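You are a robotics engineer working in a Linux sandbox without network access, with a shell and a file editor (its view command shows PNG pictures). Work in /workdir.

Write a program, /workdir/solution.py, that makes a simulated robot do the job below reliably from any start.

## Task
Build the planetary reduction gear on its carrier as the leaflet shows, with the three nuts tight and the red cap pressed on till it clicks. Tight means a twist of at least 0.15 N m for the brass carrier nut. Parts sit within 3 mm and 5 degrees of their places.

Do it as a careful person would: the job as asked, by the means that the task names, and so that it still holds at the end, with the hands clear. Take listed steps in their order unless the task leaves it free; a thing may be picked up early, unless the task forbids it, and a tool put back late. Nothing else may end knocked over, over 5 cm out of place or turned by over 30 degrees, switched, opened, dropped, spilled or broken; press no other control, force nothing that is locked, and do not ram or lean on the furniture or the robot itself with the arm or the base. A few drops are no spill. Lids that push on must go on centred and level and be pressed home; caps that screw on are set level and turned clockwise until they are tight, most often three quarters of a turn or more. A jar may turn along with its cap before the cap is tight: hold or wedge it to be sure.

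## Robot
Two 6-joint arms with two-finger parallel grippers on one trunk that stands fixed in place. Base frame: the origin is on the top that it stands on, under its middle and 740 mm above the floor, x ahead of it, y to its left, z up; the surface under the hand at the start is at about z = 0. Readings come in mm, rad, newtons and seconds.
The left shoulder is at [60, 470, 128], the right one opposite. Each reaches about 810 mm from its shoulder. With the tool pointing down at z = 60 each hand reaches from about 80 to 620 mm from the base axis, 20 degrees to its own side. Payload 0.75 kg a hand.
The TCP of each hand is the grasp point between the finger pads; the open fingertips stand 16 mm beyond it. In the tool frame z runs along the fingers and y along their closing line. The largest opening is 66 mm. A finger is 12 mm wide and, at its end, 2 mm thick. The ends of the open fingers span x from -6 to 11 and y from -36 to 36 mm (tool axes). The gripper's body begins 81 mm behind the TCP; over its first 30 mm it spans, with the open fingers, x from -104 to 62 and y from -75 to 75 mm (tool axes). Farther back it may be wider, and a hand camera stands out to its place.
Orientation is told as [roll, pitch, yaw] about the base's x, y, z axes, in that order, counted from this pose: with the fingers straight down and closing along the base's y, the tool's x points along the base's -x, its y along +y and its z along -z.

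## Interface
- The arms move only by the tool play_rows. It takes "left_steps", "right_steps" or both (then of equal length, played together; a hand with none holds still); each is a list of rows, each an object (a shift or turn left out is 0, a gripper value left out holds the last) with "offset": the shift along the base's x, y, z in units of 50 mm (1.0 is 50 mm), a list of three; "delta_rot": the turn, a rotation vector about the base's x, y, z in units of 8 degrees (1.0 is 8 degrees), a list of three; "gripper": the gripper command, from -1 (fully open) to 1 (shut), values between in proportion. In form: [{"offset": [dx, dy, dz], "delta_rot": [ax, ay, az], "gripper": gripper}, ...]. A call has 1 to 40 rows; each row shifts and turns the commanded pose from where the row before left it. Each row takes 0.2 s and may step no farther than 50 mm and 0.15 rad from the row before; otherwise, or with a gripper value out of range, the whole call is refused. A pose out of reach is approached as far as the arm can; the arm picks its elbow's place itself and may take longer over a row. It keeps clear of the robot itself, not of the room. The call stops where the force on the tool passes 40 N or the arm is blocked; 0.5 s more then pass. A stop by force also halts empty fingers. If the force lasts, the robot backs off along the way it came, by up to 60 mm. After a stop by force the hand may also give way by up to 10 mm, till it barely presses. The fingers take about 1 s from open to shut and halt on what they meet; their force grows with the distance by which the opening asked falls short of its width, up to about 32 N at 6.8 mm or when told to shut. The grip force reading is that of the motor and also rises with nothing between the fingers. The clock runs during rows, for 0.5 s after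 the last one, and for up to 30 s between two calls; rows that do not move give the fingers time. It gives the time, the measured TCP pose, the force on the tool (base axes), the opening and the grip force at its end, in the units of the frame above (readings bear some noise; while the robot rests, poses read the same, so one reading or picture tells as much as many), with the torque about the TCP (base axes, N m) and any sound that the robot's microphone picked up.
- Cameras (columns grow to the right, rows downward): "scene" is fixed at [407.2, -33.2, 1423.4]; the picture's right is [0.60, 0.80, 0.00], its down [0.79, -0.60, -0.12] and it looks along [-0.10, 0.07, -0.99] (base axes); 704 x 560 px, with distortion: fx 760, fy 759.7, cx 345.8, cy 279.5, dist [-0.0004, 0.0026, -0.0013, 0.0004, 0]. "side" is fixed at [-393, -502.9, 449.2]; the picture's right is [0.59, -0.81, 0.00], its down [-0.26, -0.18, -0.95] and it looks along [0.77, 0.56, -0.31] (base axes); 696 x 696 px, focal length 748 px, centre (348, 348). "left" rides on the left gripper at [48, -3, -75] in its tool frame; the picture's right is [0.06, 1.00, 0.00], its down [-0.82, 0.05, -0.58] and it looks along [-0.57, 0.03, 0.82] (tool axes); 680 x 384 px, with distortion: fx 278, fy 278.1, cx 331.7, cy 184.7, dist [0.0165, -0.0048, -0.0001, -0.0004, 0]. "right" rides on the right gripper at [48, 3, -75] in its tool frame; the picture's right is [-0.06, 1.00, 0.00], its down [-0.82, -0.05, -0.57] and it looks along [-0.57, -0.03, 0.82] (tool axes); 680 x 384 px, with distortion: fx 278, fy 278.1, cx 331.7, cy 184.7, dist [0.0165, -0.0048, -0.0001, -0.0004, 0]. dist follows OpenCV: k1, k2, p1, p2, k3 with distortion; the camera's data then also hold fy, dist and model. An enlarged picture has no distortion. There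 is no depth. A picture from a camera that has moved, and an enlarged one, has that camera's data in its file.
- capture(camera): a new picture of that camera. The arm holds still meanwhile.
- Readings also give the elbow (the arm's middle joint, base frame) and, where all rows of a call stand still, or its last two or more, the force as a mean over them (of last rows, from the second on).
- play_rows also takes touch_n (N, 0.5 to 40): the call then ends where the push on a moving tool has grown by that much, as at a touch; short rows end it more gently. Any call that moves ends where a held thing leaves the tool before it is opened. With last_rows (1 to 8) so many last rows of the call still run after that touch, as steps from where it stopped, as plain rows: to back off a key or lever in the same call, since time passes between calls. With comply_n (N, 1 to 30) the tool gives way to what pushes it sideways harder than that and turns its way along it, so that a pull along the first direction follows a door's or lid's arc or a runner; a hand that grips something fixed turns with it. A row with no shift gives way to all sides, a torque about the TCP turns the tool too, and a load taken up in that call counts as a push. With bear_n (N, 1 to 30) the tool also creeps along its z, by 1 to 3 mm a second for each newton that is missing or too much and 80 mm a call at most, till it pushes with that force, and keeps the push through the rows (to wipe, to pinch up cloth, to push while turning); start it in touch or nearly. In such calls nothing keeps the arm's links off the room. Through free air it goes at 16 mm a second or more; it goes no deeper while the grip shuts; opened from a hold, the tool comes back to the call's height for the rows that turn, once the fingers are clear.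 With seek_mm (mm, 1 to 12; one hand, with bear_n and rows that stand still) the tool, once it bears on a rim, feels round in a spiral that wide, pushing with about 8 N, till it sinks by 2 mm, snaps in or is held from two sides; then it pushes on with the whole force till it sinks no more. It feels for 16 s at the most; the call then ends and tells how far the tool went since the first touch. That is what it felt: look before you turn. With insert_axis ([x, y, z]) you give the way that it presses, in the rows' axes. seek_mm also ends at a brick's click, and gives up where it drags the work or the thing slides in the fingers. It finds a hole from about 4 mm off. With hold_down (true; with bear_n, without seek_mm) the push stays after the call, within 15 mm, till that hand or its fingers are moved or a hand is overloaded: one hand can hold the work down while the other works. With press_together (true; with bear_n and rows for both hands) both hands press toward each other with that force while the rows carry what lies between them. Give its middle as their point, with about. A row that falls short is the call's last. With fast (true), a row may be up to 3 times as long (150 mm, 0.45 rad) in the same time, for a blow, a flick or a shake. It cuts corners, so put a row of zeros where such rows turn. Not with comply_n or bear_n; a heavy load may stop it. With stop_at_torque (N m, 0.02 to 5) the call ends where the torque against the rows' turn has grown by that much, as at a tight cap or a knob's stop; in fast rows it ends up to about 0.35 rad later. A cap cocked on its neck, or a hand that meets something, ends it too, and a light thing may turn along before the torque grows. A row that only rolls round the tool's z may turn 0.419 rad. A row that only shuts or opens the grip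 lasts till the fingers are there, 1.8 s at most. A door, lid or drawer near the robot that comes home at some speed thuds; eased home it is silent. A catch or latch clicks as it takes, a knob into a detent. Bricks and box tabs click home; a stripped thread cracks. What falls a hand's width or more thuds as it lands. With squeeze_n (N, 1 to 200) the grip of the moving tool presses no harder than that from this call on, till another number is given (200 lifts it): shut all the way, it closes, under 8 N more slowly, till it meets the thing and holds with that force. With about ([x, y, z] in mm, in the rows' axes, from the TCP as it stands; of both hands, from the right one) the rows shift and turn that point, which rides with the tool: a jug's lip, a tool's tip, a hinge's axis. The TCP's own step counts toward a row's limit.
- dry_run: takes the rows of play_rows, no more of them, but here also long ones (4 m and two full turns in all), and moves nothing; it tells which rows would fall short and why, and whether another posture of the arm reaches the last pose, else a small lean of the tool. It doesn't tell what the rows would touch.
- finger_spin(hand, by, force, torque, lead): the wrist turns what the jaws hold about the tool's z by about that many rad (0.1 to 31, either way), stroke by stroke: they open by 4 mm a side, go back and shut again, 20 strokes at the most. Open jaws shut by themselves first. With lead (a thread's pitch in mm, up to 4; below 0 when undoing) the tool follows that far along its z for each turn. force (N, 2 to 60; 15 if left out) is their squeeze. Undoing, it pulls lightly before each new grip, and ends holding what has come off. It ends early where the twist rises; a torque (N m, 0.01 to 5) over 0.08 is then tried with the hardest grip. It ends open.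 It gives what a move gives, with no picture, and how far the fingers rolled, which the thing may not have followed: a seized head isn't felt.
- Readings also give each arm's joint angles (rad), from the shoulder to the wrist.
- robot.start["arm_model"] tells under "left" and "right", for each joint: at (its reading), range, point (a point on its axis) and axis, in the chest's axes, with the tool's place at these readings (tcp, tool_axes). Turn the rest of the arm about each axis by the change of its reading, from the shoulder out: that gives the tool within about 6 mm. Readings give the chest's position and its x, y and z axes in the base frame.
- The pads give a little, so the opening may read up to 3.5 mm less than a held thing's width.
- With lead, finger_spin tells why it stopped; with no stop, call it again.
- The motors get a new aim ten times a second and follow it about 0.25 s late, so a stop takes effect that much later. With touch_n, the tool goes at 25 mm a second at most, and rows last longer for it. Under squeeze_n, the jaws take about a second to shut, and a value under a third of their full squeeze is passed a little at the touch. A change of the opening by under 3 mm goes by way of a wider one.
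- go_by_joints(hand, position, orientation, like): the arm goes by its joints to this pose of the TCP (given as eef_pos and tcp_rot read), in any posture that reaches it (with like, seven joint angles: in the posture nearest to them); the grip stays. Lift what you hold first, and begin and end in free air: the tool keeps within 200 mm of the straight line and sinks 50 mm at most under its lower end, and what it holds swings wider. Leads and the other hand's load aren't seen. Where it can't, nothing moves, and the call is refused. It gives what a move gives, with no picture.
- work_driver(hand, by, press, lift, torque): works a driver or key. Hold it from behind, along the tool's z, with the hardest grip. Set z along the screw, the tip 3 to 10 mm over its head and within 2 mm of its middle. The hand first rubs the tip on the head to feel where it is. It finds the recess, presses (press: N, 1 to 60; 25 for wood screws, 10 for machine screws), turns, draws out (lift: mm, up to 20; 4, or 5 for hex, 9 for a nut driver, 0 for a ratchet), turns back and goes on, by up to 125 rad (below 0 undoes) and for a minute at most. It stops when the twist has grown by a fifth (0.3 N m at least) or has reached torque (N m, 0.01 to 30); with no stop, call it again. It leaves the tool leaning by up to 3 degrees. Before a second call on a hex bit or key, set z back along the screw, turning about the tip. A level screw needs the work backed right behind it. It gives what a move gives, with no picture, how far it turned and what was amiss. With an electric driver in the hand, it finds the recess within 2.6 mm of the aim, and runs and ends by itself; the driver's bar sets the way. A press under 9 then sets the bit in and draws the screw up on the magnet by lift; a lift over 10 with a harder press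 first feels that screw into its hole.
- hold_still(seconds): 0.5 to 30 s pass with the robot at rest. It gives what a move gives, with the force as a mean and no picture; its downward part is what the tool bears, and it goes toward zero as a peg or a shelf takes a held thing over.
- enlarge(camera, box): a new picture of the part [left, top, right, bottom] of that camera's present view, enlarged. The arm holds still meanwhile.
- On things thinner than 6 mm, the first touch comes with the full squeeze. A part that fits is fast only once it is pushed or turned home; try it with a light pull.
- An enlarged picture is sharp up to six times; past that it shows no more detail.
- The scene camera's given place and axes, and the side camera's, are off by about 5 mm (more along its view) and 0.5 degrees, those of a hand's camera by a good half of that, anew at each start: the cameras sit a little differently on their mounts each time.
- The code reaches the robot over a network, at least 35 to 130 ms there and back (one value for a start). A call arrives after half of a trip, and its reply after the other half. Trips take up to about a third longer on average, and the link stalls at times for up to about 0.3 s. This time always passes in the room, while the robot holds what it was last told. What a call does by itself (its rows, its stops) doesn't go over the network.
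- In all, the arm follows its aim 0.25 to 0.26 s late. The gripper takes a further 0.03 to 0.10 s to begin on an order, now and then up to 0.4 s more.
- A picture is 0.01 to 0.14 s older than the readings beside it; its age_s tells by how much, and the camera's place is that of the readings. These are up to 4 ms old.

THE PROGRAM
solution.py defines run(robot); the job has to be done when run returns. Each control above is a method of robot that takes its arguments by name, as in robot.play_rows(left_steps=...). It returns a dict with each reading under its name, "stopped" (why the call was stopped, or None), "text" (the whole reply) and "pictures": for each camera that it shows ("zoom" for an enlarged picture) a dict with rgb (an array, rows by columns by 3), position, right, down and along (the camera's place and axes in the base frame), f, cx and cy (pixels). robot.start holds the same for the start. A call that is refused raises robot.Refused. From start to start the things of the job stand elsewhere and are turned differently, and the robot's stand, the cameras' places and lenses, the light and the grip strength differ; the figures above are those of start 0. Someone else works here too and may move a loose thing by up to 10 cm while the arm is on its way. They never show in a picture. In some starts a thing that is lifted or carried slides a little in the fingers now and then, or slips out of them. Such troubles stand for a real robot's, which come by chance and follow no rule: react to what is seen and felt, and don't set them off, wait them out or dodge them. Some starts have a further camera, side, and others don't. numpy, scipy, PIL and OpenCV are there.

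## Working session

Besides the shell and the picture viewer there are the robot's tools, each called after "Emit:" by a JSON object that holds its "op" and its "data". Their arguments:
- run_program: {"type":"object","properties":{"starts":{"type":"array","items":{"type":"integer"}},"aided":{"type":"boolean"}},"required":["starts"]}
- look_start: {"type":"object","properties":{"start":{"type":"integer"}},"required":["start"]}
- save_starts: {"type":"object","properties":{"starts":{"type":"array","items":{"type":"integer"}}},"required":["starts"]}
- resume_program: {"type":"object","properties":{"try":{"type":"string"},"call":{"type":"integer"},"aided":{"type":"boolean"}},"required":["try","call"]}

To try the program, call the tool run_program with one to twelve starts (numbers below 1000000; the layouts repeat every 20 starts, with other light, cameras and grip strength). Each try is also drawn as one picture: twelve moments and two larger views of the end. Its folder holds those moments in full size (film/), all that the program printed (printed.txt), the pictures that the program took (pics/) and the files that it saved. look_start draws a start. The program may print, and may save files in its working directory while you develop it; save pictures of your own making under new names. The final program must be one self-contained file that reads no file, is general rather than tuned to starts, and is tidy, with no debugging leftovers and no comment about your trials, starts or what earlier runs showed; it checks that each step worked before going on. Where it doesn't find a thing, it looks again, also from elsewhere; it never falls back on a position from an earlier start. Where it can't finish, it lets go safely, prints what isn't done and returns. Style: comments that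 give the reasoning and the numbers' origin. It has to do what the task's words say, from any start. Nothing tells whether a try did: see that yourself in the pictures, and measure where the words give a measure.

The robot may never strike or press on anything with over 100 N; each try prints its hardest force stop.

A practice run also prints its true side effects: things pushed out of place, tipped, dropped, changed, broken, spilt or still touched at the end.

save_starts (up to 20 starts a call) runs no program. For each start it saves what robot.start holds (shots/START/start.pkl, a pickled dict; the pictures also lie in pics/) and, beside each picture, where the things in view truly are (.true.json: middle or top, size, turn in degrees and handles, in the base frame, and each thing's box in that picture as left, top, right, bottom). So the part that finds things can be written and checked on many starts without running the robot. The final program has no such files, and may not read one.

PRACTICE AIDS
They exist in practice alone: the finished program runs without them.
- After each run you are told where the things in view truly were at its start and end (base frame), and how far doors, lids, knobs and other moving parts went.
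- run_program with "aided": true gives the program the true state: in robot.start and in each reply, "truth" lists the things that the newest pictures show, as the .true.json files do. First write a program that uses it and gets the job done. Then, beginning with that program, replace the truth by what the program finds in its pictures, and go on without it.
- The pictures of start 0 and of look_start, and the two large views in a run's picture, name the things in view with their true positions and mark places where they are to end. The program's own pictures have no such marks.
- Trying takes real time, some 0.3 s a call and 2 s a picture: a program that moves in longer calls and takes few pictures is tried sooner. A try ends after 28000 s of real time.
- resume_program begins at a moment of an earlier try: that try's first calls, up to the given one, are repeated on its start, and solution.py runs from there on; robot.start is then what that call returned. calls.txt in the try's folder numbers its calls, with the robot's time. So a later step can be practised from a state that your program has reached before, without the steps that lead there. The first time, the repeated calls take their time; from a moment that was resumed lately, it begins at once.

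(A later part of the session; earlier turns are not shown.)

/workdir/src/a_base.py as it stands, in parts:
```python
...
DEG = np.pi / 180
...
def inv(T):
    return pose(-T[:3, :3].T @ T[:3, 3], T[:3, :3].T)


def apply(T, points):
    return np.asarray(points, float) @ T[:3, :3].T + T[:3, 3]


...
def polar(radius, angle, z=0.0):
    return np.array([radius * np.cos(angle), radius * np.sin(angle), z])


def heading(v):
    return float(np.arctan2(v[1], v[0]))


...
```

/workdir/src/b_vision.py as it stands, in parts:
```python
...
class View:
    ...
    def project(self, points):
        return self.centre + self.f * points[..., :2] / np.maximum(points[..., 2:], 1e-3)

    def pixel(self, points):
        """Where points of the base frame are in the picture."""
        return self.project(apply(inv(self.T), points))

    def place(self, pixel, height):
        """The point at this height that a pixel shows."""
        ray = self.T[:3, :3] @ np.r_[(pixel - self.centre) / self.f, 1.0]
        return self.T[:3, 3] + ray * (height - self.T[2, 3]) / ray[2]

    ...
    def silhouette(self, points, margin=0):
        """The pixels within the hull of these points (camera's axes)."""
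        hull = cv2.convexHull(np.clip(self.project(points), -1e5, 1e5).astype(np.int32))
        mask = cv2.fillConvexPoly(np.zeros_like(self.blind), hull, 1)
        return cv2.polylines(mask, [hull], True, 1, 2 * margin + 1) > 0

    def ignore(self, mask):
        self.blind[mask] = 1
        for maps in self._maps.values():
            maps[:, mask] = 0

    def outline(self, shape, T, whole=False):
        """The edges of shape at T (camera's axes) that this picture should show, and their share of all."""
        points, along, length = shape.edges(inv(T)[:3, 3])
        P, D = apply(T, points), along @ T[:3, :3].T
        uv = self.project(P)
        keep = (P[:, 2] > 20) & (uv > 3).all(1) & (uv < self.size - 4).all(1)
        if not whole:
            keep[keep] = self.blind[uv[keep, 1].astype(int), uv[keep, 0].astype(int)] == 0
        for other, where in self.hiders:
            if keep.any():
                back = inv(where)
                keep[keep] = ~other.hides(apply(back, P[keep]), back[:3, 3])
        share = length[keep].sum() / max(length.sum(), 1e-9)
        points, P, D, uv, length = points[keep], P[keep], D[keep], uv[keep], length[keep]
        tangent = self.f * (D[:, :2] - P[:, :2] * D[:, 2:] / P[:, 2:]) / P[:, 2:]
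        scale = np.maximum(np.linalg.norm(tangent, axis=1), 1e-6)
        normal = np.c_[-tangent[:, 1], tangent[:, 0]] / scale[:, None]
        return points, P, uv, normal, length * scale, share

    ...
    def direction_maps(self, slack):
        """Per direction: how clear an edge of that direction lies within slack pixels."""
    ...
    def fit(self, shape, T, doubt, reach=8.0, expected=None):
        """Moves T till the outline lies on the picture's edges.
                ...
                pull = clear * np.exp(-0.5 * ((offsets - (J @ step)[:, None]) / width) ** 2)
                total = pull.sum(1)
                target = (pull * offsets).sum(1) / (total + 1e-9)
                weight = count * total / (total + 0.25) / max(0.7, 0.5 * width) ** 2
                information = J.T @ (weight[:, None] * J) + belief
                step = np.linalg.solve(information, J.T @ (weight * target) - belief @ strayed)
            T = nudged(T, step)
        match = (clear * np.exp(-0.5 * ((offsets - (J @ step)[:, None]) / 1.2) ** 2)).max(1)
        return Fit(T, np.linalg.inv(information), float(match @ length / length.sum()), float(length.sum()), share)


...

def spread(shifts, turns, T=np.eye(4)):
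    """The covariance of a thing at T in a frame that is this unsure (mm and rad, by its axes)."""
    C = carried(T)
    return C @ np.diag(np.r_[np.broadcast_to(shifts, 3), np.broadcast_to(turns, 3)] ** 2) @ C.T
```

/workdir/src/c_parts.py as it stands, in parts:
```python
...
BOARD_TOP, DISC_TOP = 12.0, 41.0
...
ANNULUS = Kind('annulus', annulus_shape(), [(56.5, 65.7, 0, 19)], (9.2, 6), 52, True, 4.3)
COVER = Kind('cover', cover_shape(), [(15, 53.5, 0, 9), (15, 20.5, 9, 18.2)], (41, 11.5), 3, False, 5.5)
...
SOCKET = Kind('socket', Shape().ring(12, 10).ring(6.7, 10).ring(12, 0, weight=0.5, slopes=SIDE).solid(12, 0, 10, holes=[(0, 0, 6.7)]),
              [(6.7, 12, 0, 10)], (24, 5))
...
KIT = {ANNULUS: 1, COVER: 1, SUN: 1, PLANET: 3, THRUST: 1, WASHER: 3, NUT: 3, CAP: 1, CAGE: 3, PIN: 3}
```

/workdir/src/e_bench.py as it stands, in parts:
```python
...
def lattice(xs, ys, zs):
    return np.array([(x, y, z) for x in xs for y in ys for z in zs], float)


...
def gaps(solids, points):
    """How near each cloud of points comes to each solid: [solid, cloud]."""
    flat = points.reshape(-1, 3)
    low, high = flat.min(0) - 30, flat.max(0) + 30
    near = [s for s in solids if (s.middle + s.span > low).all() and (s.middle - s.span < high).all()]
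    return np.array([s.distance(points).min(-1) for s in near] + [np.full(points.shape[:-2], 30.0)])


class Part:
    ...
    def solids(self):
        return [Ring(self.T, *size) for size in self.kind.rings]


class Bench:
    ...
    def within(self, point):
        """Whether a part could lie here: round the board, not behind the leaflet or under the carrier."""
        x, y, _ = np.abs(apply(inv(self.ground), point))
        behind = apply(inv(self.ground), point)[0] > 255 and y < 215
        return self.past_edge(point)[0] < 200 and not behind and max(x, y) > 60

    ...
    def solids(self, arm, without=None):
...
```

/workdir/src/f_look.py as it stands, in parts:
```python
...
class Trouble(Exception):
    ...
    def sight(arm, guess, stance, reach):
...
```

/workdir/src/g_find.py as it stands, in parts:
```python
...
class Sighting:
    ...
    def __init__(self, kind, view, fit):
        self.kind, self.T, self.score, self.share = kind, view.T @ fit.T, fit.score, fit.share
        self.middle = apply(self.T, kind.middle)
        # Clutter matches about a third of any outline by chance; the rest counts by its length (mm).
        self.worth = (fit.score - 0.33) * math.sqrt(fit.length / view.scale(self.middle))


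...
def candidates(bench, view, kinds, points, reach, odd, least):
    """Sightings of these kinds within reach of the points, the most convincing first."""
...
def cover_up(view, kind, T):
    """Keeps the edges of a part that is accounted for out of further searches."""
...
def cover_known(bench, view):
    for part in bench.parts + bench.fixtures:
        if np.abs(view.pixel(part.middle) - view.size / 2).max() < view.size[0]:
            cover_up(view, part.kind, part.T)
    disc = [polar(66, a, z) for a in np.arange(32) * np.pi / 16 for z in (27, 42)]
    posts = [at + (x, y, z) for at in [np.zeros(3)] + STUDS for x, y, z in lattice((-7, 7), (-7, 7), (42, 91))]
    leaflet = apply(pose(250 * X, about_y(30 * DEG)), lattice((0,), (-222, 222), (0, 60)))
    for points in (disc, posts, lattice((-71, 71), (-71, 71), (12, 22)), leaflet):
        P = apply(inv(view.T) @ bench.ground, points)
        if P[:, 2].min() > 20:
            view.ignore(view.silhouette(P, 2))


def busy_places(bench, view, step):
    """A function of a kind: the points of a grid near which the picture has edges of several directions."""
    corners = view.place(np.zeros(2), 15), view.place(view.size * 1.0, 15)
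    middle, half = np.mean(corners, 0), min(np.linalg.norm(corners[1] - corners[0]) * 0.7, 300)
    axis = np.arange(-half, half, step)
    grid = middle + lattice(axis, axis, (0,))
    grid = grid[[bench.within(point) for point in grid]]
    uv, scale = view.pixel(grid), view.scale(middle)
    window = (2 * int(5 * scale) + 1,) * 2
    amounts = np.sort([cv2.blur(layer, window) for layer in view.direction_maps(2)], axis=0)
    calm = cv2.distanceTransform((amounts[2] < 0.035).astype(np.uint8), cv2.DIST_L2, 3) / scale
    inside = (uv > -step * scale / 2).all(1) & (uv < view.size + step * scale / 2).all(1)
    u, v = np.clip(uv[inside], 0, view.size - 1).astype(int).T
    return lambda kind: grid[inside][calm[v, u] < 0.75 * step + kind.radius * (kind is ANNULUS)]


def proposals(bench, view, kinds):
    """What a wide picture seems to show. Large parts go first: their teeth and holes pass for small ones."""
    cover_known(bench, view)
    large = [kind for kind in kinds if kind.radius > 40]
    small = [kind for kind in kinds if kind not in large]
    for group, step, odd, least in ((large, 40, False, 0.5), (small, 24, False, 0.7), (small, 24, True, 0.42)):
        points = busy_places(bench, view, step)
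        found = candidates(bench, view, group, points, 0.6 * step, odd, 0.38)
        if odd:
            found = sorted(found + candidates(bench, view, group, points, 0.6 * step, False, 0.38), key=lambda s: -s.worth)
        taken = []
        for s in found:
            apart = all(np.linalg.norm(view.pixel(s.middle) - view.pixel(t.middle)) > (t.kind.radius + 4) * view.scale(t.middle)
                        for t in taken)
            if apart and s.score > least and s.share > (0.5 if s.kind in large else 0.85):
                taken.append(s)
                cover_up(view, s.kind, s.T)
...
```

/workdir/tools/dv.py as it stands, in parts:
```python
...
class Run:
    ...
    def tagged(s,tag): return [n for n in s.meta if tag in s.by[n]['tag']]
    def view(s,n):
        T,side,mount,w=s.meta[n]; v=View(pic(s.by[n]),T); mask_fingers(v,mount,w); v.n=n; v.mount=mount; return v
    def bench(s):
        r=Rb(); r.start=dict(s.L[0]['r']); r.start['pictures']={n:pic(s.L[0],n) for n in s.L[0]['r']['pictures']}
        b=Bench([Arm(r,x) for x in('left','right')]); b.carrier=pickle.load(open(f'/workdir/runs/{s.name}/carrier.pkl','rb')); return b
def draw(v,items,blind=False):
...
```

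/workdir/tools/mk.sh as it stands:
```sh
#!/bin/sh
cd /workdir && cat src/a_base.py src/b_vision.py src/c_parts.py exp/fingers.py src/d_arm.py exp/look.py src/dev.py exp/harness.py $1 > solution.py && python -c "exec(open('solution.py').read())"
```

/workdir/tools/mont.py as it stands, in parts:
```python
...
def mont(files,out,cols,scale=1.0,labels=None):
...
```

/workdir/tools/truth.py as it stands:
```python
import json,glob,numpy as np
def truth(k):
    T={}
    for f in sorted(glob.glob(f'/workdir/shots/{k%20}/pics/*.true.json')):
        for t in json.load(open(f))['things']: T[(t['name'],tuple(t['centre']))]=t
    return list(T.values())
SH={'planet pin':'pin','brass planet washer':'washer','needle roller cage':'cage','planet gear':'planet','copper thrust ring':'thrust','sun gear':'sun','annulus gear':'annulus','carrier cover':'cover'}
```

View /workdir/view/a.png

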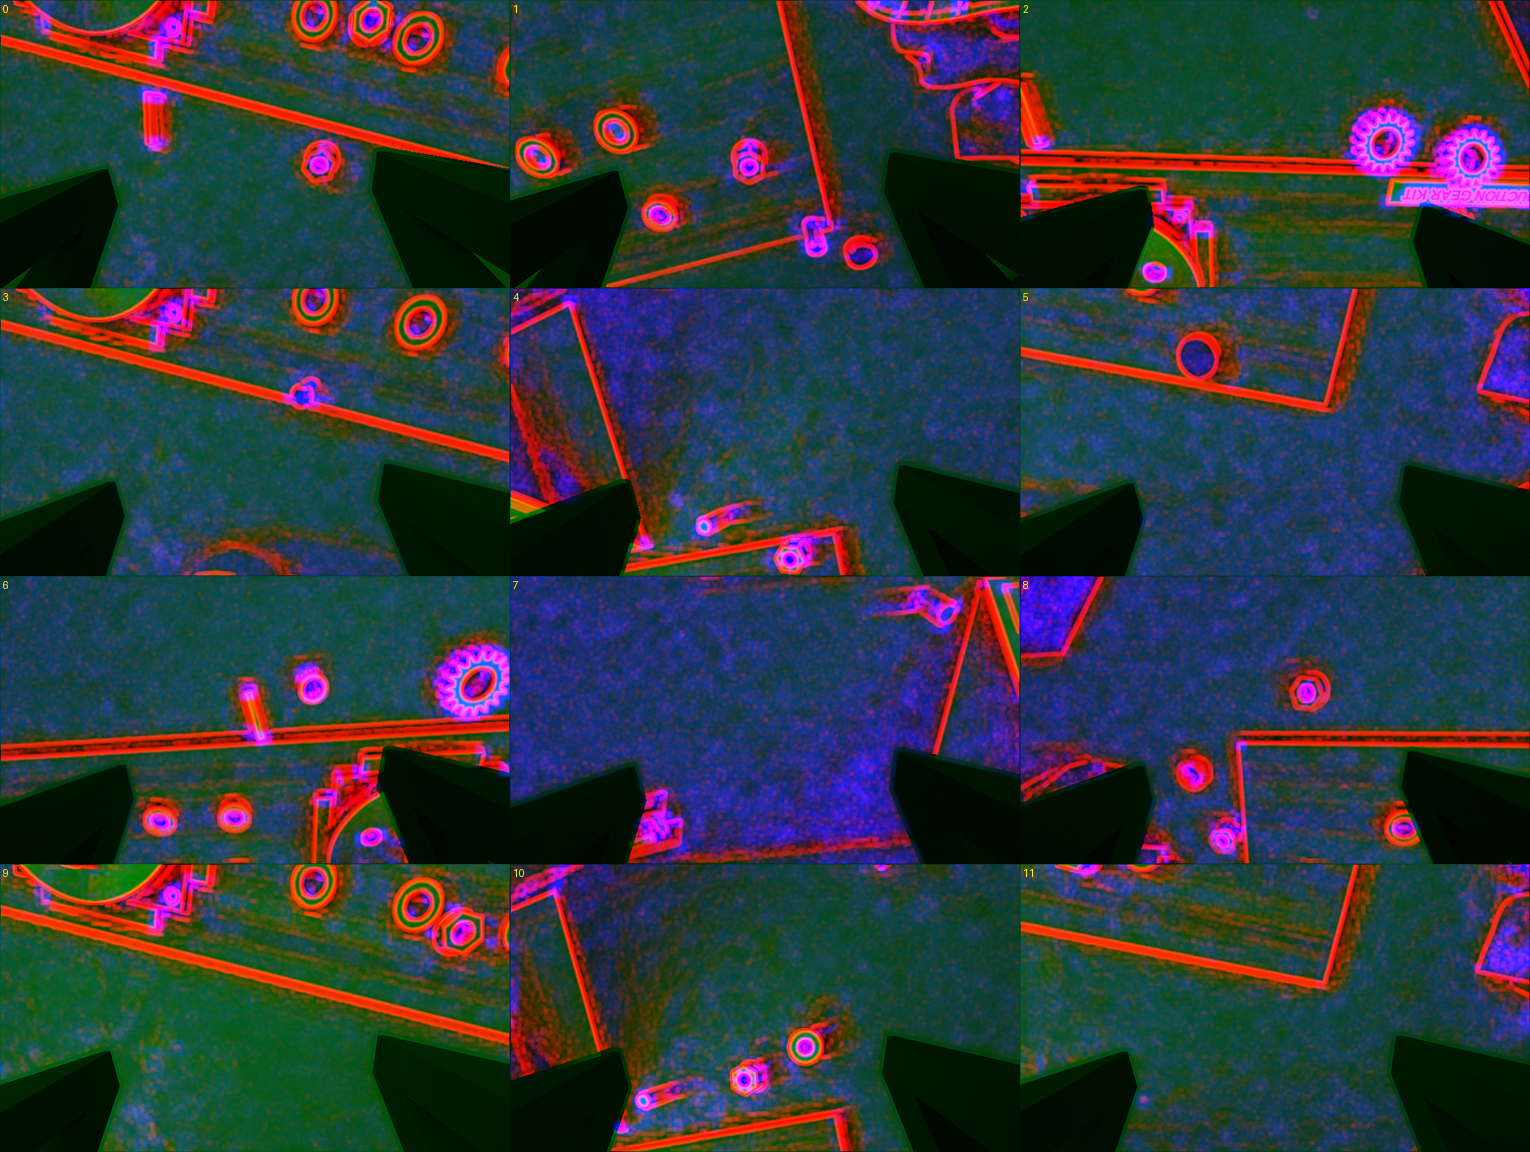

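```bash
cd /workdir; python - <<'E'
s=open('src/b_vision.py').read()
i=s.index('        return Fit(T, np.linalg.inv(information)')
j=s.index('def spread(')
s=s[:i]+'''        # Straight clutter can match one or two sides of an outline, but not all of them.
        outward = normal * np.sign(((uv - (uv.min(0) + uv.max(0)) / 2) * normal).sum(1))[:, None]
        sides = np.maximum(outward @ polar(1, np.arange(8) * np.pi / 4, np.zeros(8))[:2], 0) ** 4 * length[:, None]
        weakest = (match @ sides / (sides.sum(0) + 0.005 * length.sum())).min()
        return Fit(T, np.linalg.inv(information), match @ length / length.sum(), weakest, length.sum(), share)


class Fit:
    """A fitted pose and its covariance. share: how much of the outline is in sight; length: that in
    pixels; score: how much of it lies on edges; weakest: the same for its worst side."""

    def __init__(self, T, covariance, score=0.0, weakest=0.0, length=0.0, share=0.0):
        self.T, self.covariance, self.score, self.weakest = T, covariance, score, weakest
        self.length, self.share = length, share


'''+s[j:]
s=s.replace('''    def outline(self, shape, T, whole=False):''','''    def ignore_line(self, ends, margin):
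        """Keeps a known straight edge (base frame) out of the slides, but not the edges that cross it."""
        P = apply(inv(self.T), np.linspace(*ends, 30))
        P = P[P[:, 2] > 40]
        if len(P) > 1:
            a, b = self.project(P[[0, -1]])
            k = round((heading(b - a) + np.pi / 2) * self.BINS / np.pi)
            band = self.silhouette(P, margin)
            for near in (k - 1, k, k + 1):
                self.direction_maps(2)[near % self.BINS][band] = 0

    def outline(self, shape, T, whole=False):''')
open('src/b_vision.py','w').write(s)
s=open('src/g_find.py').read()
s=s.replace('''        self.kind, self.T, self.score, self.share = kind, view.T @ fit.T, fit.score, fit.share
        self.middle = apply(self.T, kind.middle)
        # Clutter matches about a third of any outline by chance; the rest counts by its length (mm).
        self.worth = (fit.score - 0.33) * math.sqrt(fit.length / view.scale(self.middle))
''','''        self.kind, self.view, self.T, self.score, self.share = kind, view, view.T @ fit.T, fit.score, fit.share
        self.middle = apply(self.T, kind.middle)
        self.quality = (fit.score + fit.weakest) / 2
        # Clutter matches a quarter of any outline by chance; the rest counts by its length (mm).
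        self.worth = (self.quality - 0.25) * math.sqrt(fit.length / view.scale(self.middle))
''')
i=s.index('def busy_places')
s=s[:i]+'''def busy_places(bench, view, step):
    """A function of a kind: the points of a grid near which the picture has edges of most directions."""
    corners = view.place(np.zeros(2), 15), view.place(view.size * 1.0, 15)
    middle, half = np.mean(corners, 0), min(np.linalg.norm(corners[1] - corners[0]) * 0.7, 300)
    axis = np.arange(-half, half, step)
    grid, scale = middle + lattice(axis, axis, (0,)), view.scale(middle)
    uv = view.pixel(grid)
    inside = (uv > -step * scale / 2).all(1) & (uv < view.size + step * scale / 2).all(1)
    inside[inside] = [bench.within(point) for point in grid[inside]]
    u, v = np.clip(uv[inside], 0, view.size - 1).astype(int).T
    window = (2 * int(13 * scale) + 1,) * 2
    amounts = np.sort([cv2.blur(np.float32(layer > 0.35), window) for layer in view.direction_maps(2)], axis=0)
    calm = cv2.distanceTransform((amounts[2] < 0.006).astype(np.uint8), cv2.DIST_L2, 3)[v, u] / scale
    return lambda kind: grid[inside][calm < 0.5 * step + kind.radius * (kind is ANNULUS)]


def proposals(bench, view, kinds, odd):
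    """What a wide picture seems to show besides the known things."""
    cover_known(bench, view)
    step = 40 if kinds[0].radius > 40 else 24
    found = candidates(bench, view, kinds, busy_places(bench, view, step), 0.6 * step, odd, 0.35)
    return [s for s in found if s.quality > 0.33 and s.share > (0.45 if s.kind.radius > 40 else 0.8)]


def overlaps(bench, sighting):
    """Whether a known thing stands there, or in that line of sight."""
    inner = apply(sighting.T, sighting.kind.middle + 0.6 * (sighting.kind.points - sighting.kind.middle))
    points = apply(sighting.T, sighting.kind.points) if sighting.kind is ANNULUS else np.vstack([inner, sighting.middle])
    known = [solid for part in bench.parts + bench.fixtures for solid in part.solids()]
    u, v = np.clip(sighting.view.pixel(sighting.middle), 0, sighting.view.size - 1).astype(int)
    return gaps(known, points).min() < 0 or (sighting.kind.radius < 40 and sighting.view.blind[v, u] > 0)
'''
s=s.replace('''            view.ignore(view.silhouette(P, 2))
''','''            view.ignore(view.silhouette(P, 2))
    (x0, y0), (x1, y1) = bench.BOARD
    corners = apply(bench.ground, [(x0, y0, 0), (x1, y0, 0), (x1, y1, 0), (x0, y1, 0)])
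    for k in range(4):
        for height in (0, BOARD_TOP):
            view.ignore_line(corners[[k - 1, k]] + height * Z, int(3 * view.scale(view.place(view.size / 2, 0))))
''')
s=s.replace("for x, y, z in lattice((-7, 7), (-7, 7), (42, 91))]","for x, y, z in lattice((-7, 7), (-7, 7), (42, 91))]")
open('src/g_find.py','w').write(s)
E
cat > /tmp/t1.py <<'E'
exec(open('/workdir/tools/dv.py').read())
import time
from truth import truth,SH
def desc(s): return '%s %s t%d q%.2f w%.1f'%(s.kind.name,s.middle.round().astype(int),math.acos(np.clip(s.T[2,2],-1,1))/DEG,s.quality,s.worth)
for name in sys.argv[1:]:
    R=Run(name); b=R.bench(); V=[R.view(n) for n in R.tagged('survey')]; want={**KIT,SOCKET:3}; print(name)
    for group,odd,least in (([ANNULUS,COVER],False,.5),(list(want)[2:],False,.58),(list(want)[2:],True,.33)):
        t=time.time(); kinds=[k for k in group if sum(p.kind is k for p in b.parts)<want[k]]
        if not kinds: continue
        P=[s for v in V for o in {False,odd} for s in proposals(b,v,kinds,o)]; P.sort(key=lambda s:-s.worth); rest=[]; got=[]
        for s in P:
            if overlaps(b,s): continue
            if s.quality>least and sum(p.kind is s.kind for p in b.parts)<want[s.kind]:
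                b.parts.append(Part(s.kind,s.T)); got.append(desc(s))
                for v in V: cover_up(v,s.kind,s.T)
            elif all(np.linalg.norm(s.middle-r.middle)>15 for r in rest): rest.append(s)
        print(' ','%.0fs'%(time.time()-t),' | '.join(got)); print('     rest:',' | '.join(desc(s) for s in rest if not overlaps(b,s))[:330])
    ims=[draw(v,[(p.kind.shape,p.T,p.kind.name) for p in b.parts if (np.abs(v.pixel(p.middle)-v.size/2)<v.size/2+20).all()]) for v in V]
    mont(ims,'/workdir/view/a.png',4,.6,[str(v.n) for v in V])
E
python /tmp/t1.py 012_start9 012_start0 012_start3 012_start19
```

```text
012_start9
  27s cover [452 -40  29] t0 q0.93 w20.9 | annulus [443 286  22] t0 q0.84 w15.5
     rest: 
  17s sun [472 172  30] t0 q0.71 w10.9 | planet [240 477  20] t0 q0.82 w9.8 | planet [206 320   8] t0 q0.82 w9.8 | washer [341  -7  14] t0 q0.71 w8.1 | cage [309 488  20] t0 q0.74 w7.8 | washer [343 -66  20] t0 q0.70 w7.8 | washer [ 338 -120   13] t0 q0.69 w7.8 | thrust ring [469  85  14] t0 q0.64 w7.6 | cage [261 388  19] t0 q0.69 w7.3 | cage [419 189  20] t0 q0.71 w7.2 | socket [279 -66  16] t0 q0.81 w6.6 | socket [279  -8  16] t0 q0.81 w6.5 | nut [282 -38  21] t0 q0.78 w6.4 | cap [ 187 -259    6] t0 q0.70 w6.3 | socket [ 275 -123   16] t0 q0.78 w6.1 | nut [199 -33  10] t0 q0.62 w4.4 | pin [ 230 -227   30] t0 q0.58 w3.6
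     rest: nut [ 295 -198   22] t0 q0.56 w3.7
  30s planet [216 385  14] t23 q0.76 w8.6 | nut [ 295 -198   22] t0 q0.56 w3.7 | pin [196  92   5] t92 q0.53 w3.1 | pin [245 428   6] t91 q0.47 w2.4
     rest: pin [ 444 -264    5] t89 q0.45 w2.1 | nut [243 364  10] t95 q0.46 w2.0 | nut [243 344  10] t95 q0.46 w2.0 | nut [ 401 -297   10] t107 q0.34 w1.0 | nut [ 384 -372   10] t95 q0.33 w0.8
012_start0
  25s cover [403 -36  29] t0 q0.91 w20.4 | annulus [398 330  22] t0 q0.76 w12.7
     rest: 
  19s sun [421 175  29] t0 q0.73 w11.4 | planet [217 461  21] t0 q0.85 w10.6 | planet [290 464  21] t0 q0.81 w9.4 | washer [295 -65  14] t0 q0.75 w8.9 | washer [295  -5  14] t0 q0.74 w8.8 | cage [371  93  19] t0 q0.77 w8.2 | socket [231 -64  15] t0 q0.87 w7.5 | washer [ 289 -118   13] t0 q0.66 w6.9 | socket [ 230 -122   16] t0 q0.84 w6.7 | socket [231  -6  16] t0 q0.82 w6.7 | cage [193 386  20] t0 q0.65 w6.6 | nut [ 465 -211   22] t0 q0.76 w6.2 | nut [ 345 -133   21] t0 q0.72 w6.1 | nut [ 303 -223   21] t0 q0.75 w6.1 | cap [ 192 -157   18] t0 q0.66 w5.9 | pin [ 375 -179   30] t0 q0.58 w3.5
     rest: thrust ring [419  89  14] t0 q0.55 w5.9 | pin [ 499 -157   18] t0 q0.57 w3.6 | pin [185 -15  30] t0 q0.54 w3.1
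  31s thrust ring [419  89  14] t0 q0.55 w5.9 | cage [155 250   9] t89 q0.55 w3.9 | pin [ 499 -157   18] t0 q0.57 w3.6 | pin [185 -15  30] t0 q0.54 w3.1 | planet [465 222  19] t52 q0.48 w3.0
     rest: cage [190 339  20] t67 q0.46 w2.9 | cage [191 417  23] t95 q0.47 w2.8 | cage [191 433  23] t95 q0.45 w2.5 | pin [191 430   6] t91 q0.47 w2.3 | cage [ 346 -271    8] t89 q0.38 w1.5 | pin [192 468  18] t90 q0.39 w1.4 | cage [495  17   9] t82 q0.36 w1.3 | pin [192 447  17] t90 q0.36 w1.1
012_start3
  32s cover [455 -39  28] t0 q0.92 w20.9 | annulus [453 327  21] t0 q0.83 w17.6
     rest: 
  16s sun [460 168  29] t0 q0.73 w11.4 | washer [348  -5  13] t0 q0.72 w8.5 | cage [406  55  19] t0 q0.76 w8.1 | washer [347 -66  20] t0 q0.70 w7.8 | cage [286 412  19] t0 q0.73 w7.7 | cage [373 225  19] t0 q0.70 w7.3 | washer [ 345 -120   13] t0 q0.65 w7.2 | thrust ring [473  86  14] t0 q0.62 w7.1 | socket [283 -65  15] t0 q0.81 w6.8 | socket [283  -7  16] t0 q0.82 w6.6 | nut [ 563 -189   10] t0 q0.76 w6.3 | nut [274 -90  21] t0 q0.75 w6.2 | socket [ 282 -123   16] t0 q0.78 w6.1 | pin [ 326 -194   30] t0 q0.71 w4.9 | pin [ 460 -221   30] t0 q0.68 w4.4
     rest: planet [217 289   8] t0 q0.43 w3.1 | pin [ 565 -115   18] t0 q0.42 w1.6
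  42s planet [219 287  17] t24 q0.83 w10.0 | planet [256 507  18] t28 q0.55 w5.0 | nut [ 575 -235    8] t179 q0.64 w4.6 | planet [226 376  18] t39 q0.54 w4.3 | pin [250 468   6] t89 q0.42 w1.8
     rest: nut [ 409 -144   21] t179 q0.43 w2.2 | nut [246 344  10] t95 q0.47 w2.0 | nut [246 364  11] t96 q0.45 w1.9 | nut [246 436  23] t84 q0.39 w1.6 | pin [ 565 -115   18] t0 q0.42 w1.6 | pin [249 423   6] t92 q0.38 w1.4 | nut [ 408 -297   10] t107 q0.34 w1.1 | nut [ 463 -335   10] t98 q0.34 w1.1 | nut [246 419  22] t97 q0.33 w0.9
012_start19
  24s cover [455 -84  30] t0 q0.68 w12.9 | annulus [446 281  22] t0 q0.77 w12.8
     rest: 
  15s sun [471 126  30] t0 q0.75 w11.9 | planet [193 107   8] t0 q0.87 w11.0 | planet [386 409  21] t0 q0.83 w10.0 | planet [307 391  21] t0 q0.83 w10.0 | cage [402 120  20] t0 q0.73 w7.7 | cage [181 196   7] t0 q0.72 w7.6 | cage [191   3   7] t0 q0.70 w7.2 | washer [351 -55  14] t0 q0.65 w7.0 | washer [ 352 -115   14] t0 q0.64 w6.6 | socket [282 -55  16] t0 q0.81 w6.4 | socket [ 282 -113   17] t0 q0.80 w6.2 | socket [ 281 -171   16] t0 q0.76 w6.2 | washer [ 346 -167   14] t0 q0.59 w5.8 | nut [ 303 -305   10] t0 q0.68 w5.2 | cap [ 252 -328    6] t0 q0.59 w4.7 | nut [ 193 -239    9] t0 q0.62 w4.6 | nut [ 333 -230   22] t0 q0.61 w4.4
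     rest: thrust ring [471  36  22] t0 q0.52 w5.1 | pin [ 412 -279   30] t0 q0.42 w1.8 | pin [ 548 -160   18] t0 q0.37 w1.3
  10s thrust ring [471  36  22] t0 q0.52 w5.1 | pin [240 396   6] t88 q0.44 w2.1 | pin [ 412 -279   30] t0 q0.42 w1.8 | pin [ 548 -160   18] t0 q0.37 w1.3
     rest: pin [240 417  18] t90 q0.35 w1.0 | pin [241 373  18] t89 q0.34 w0.9
```

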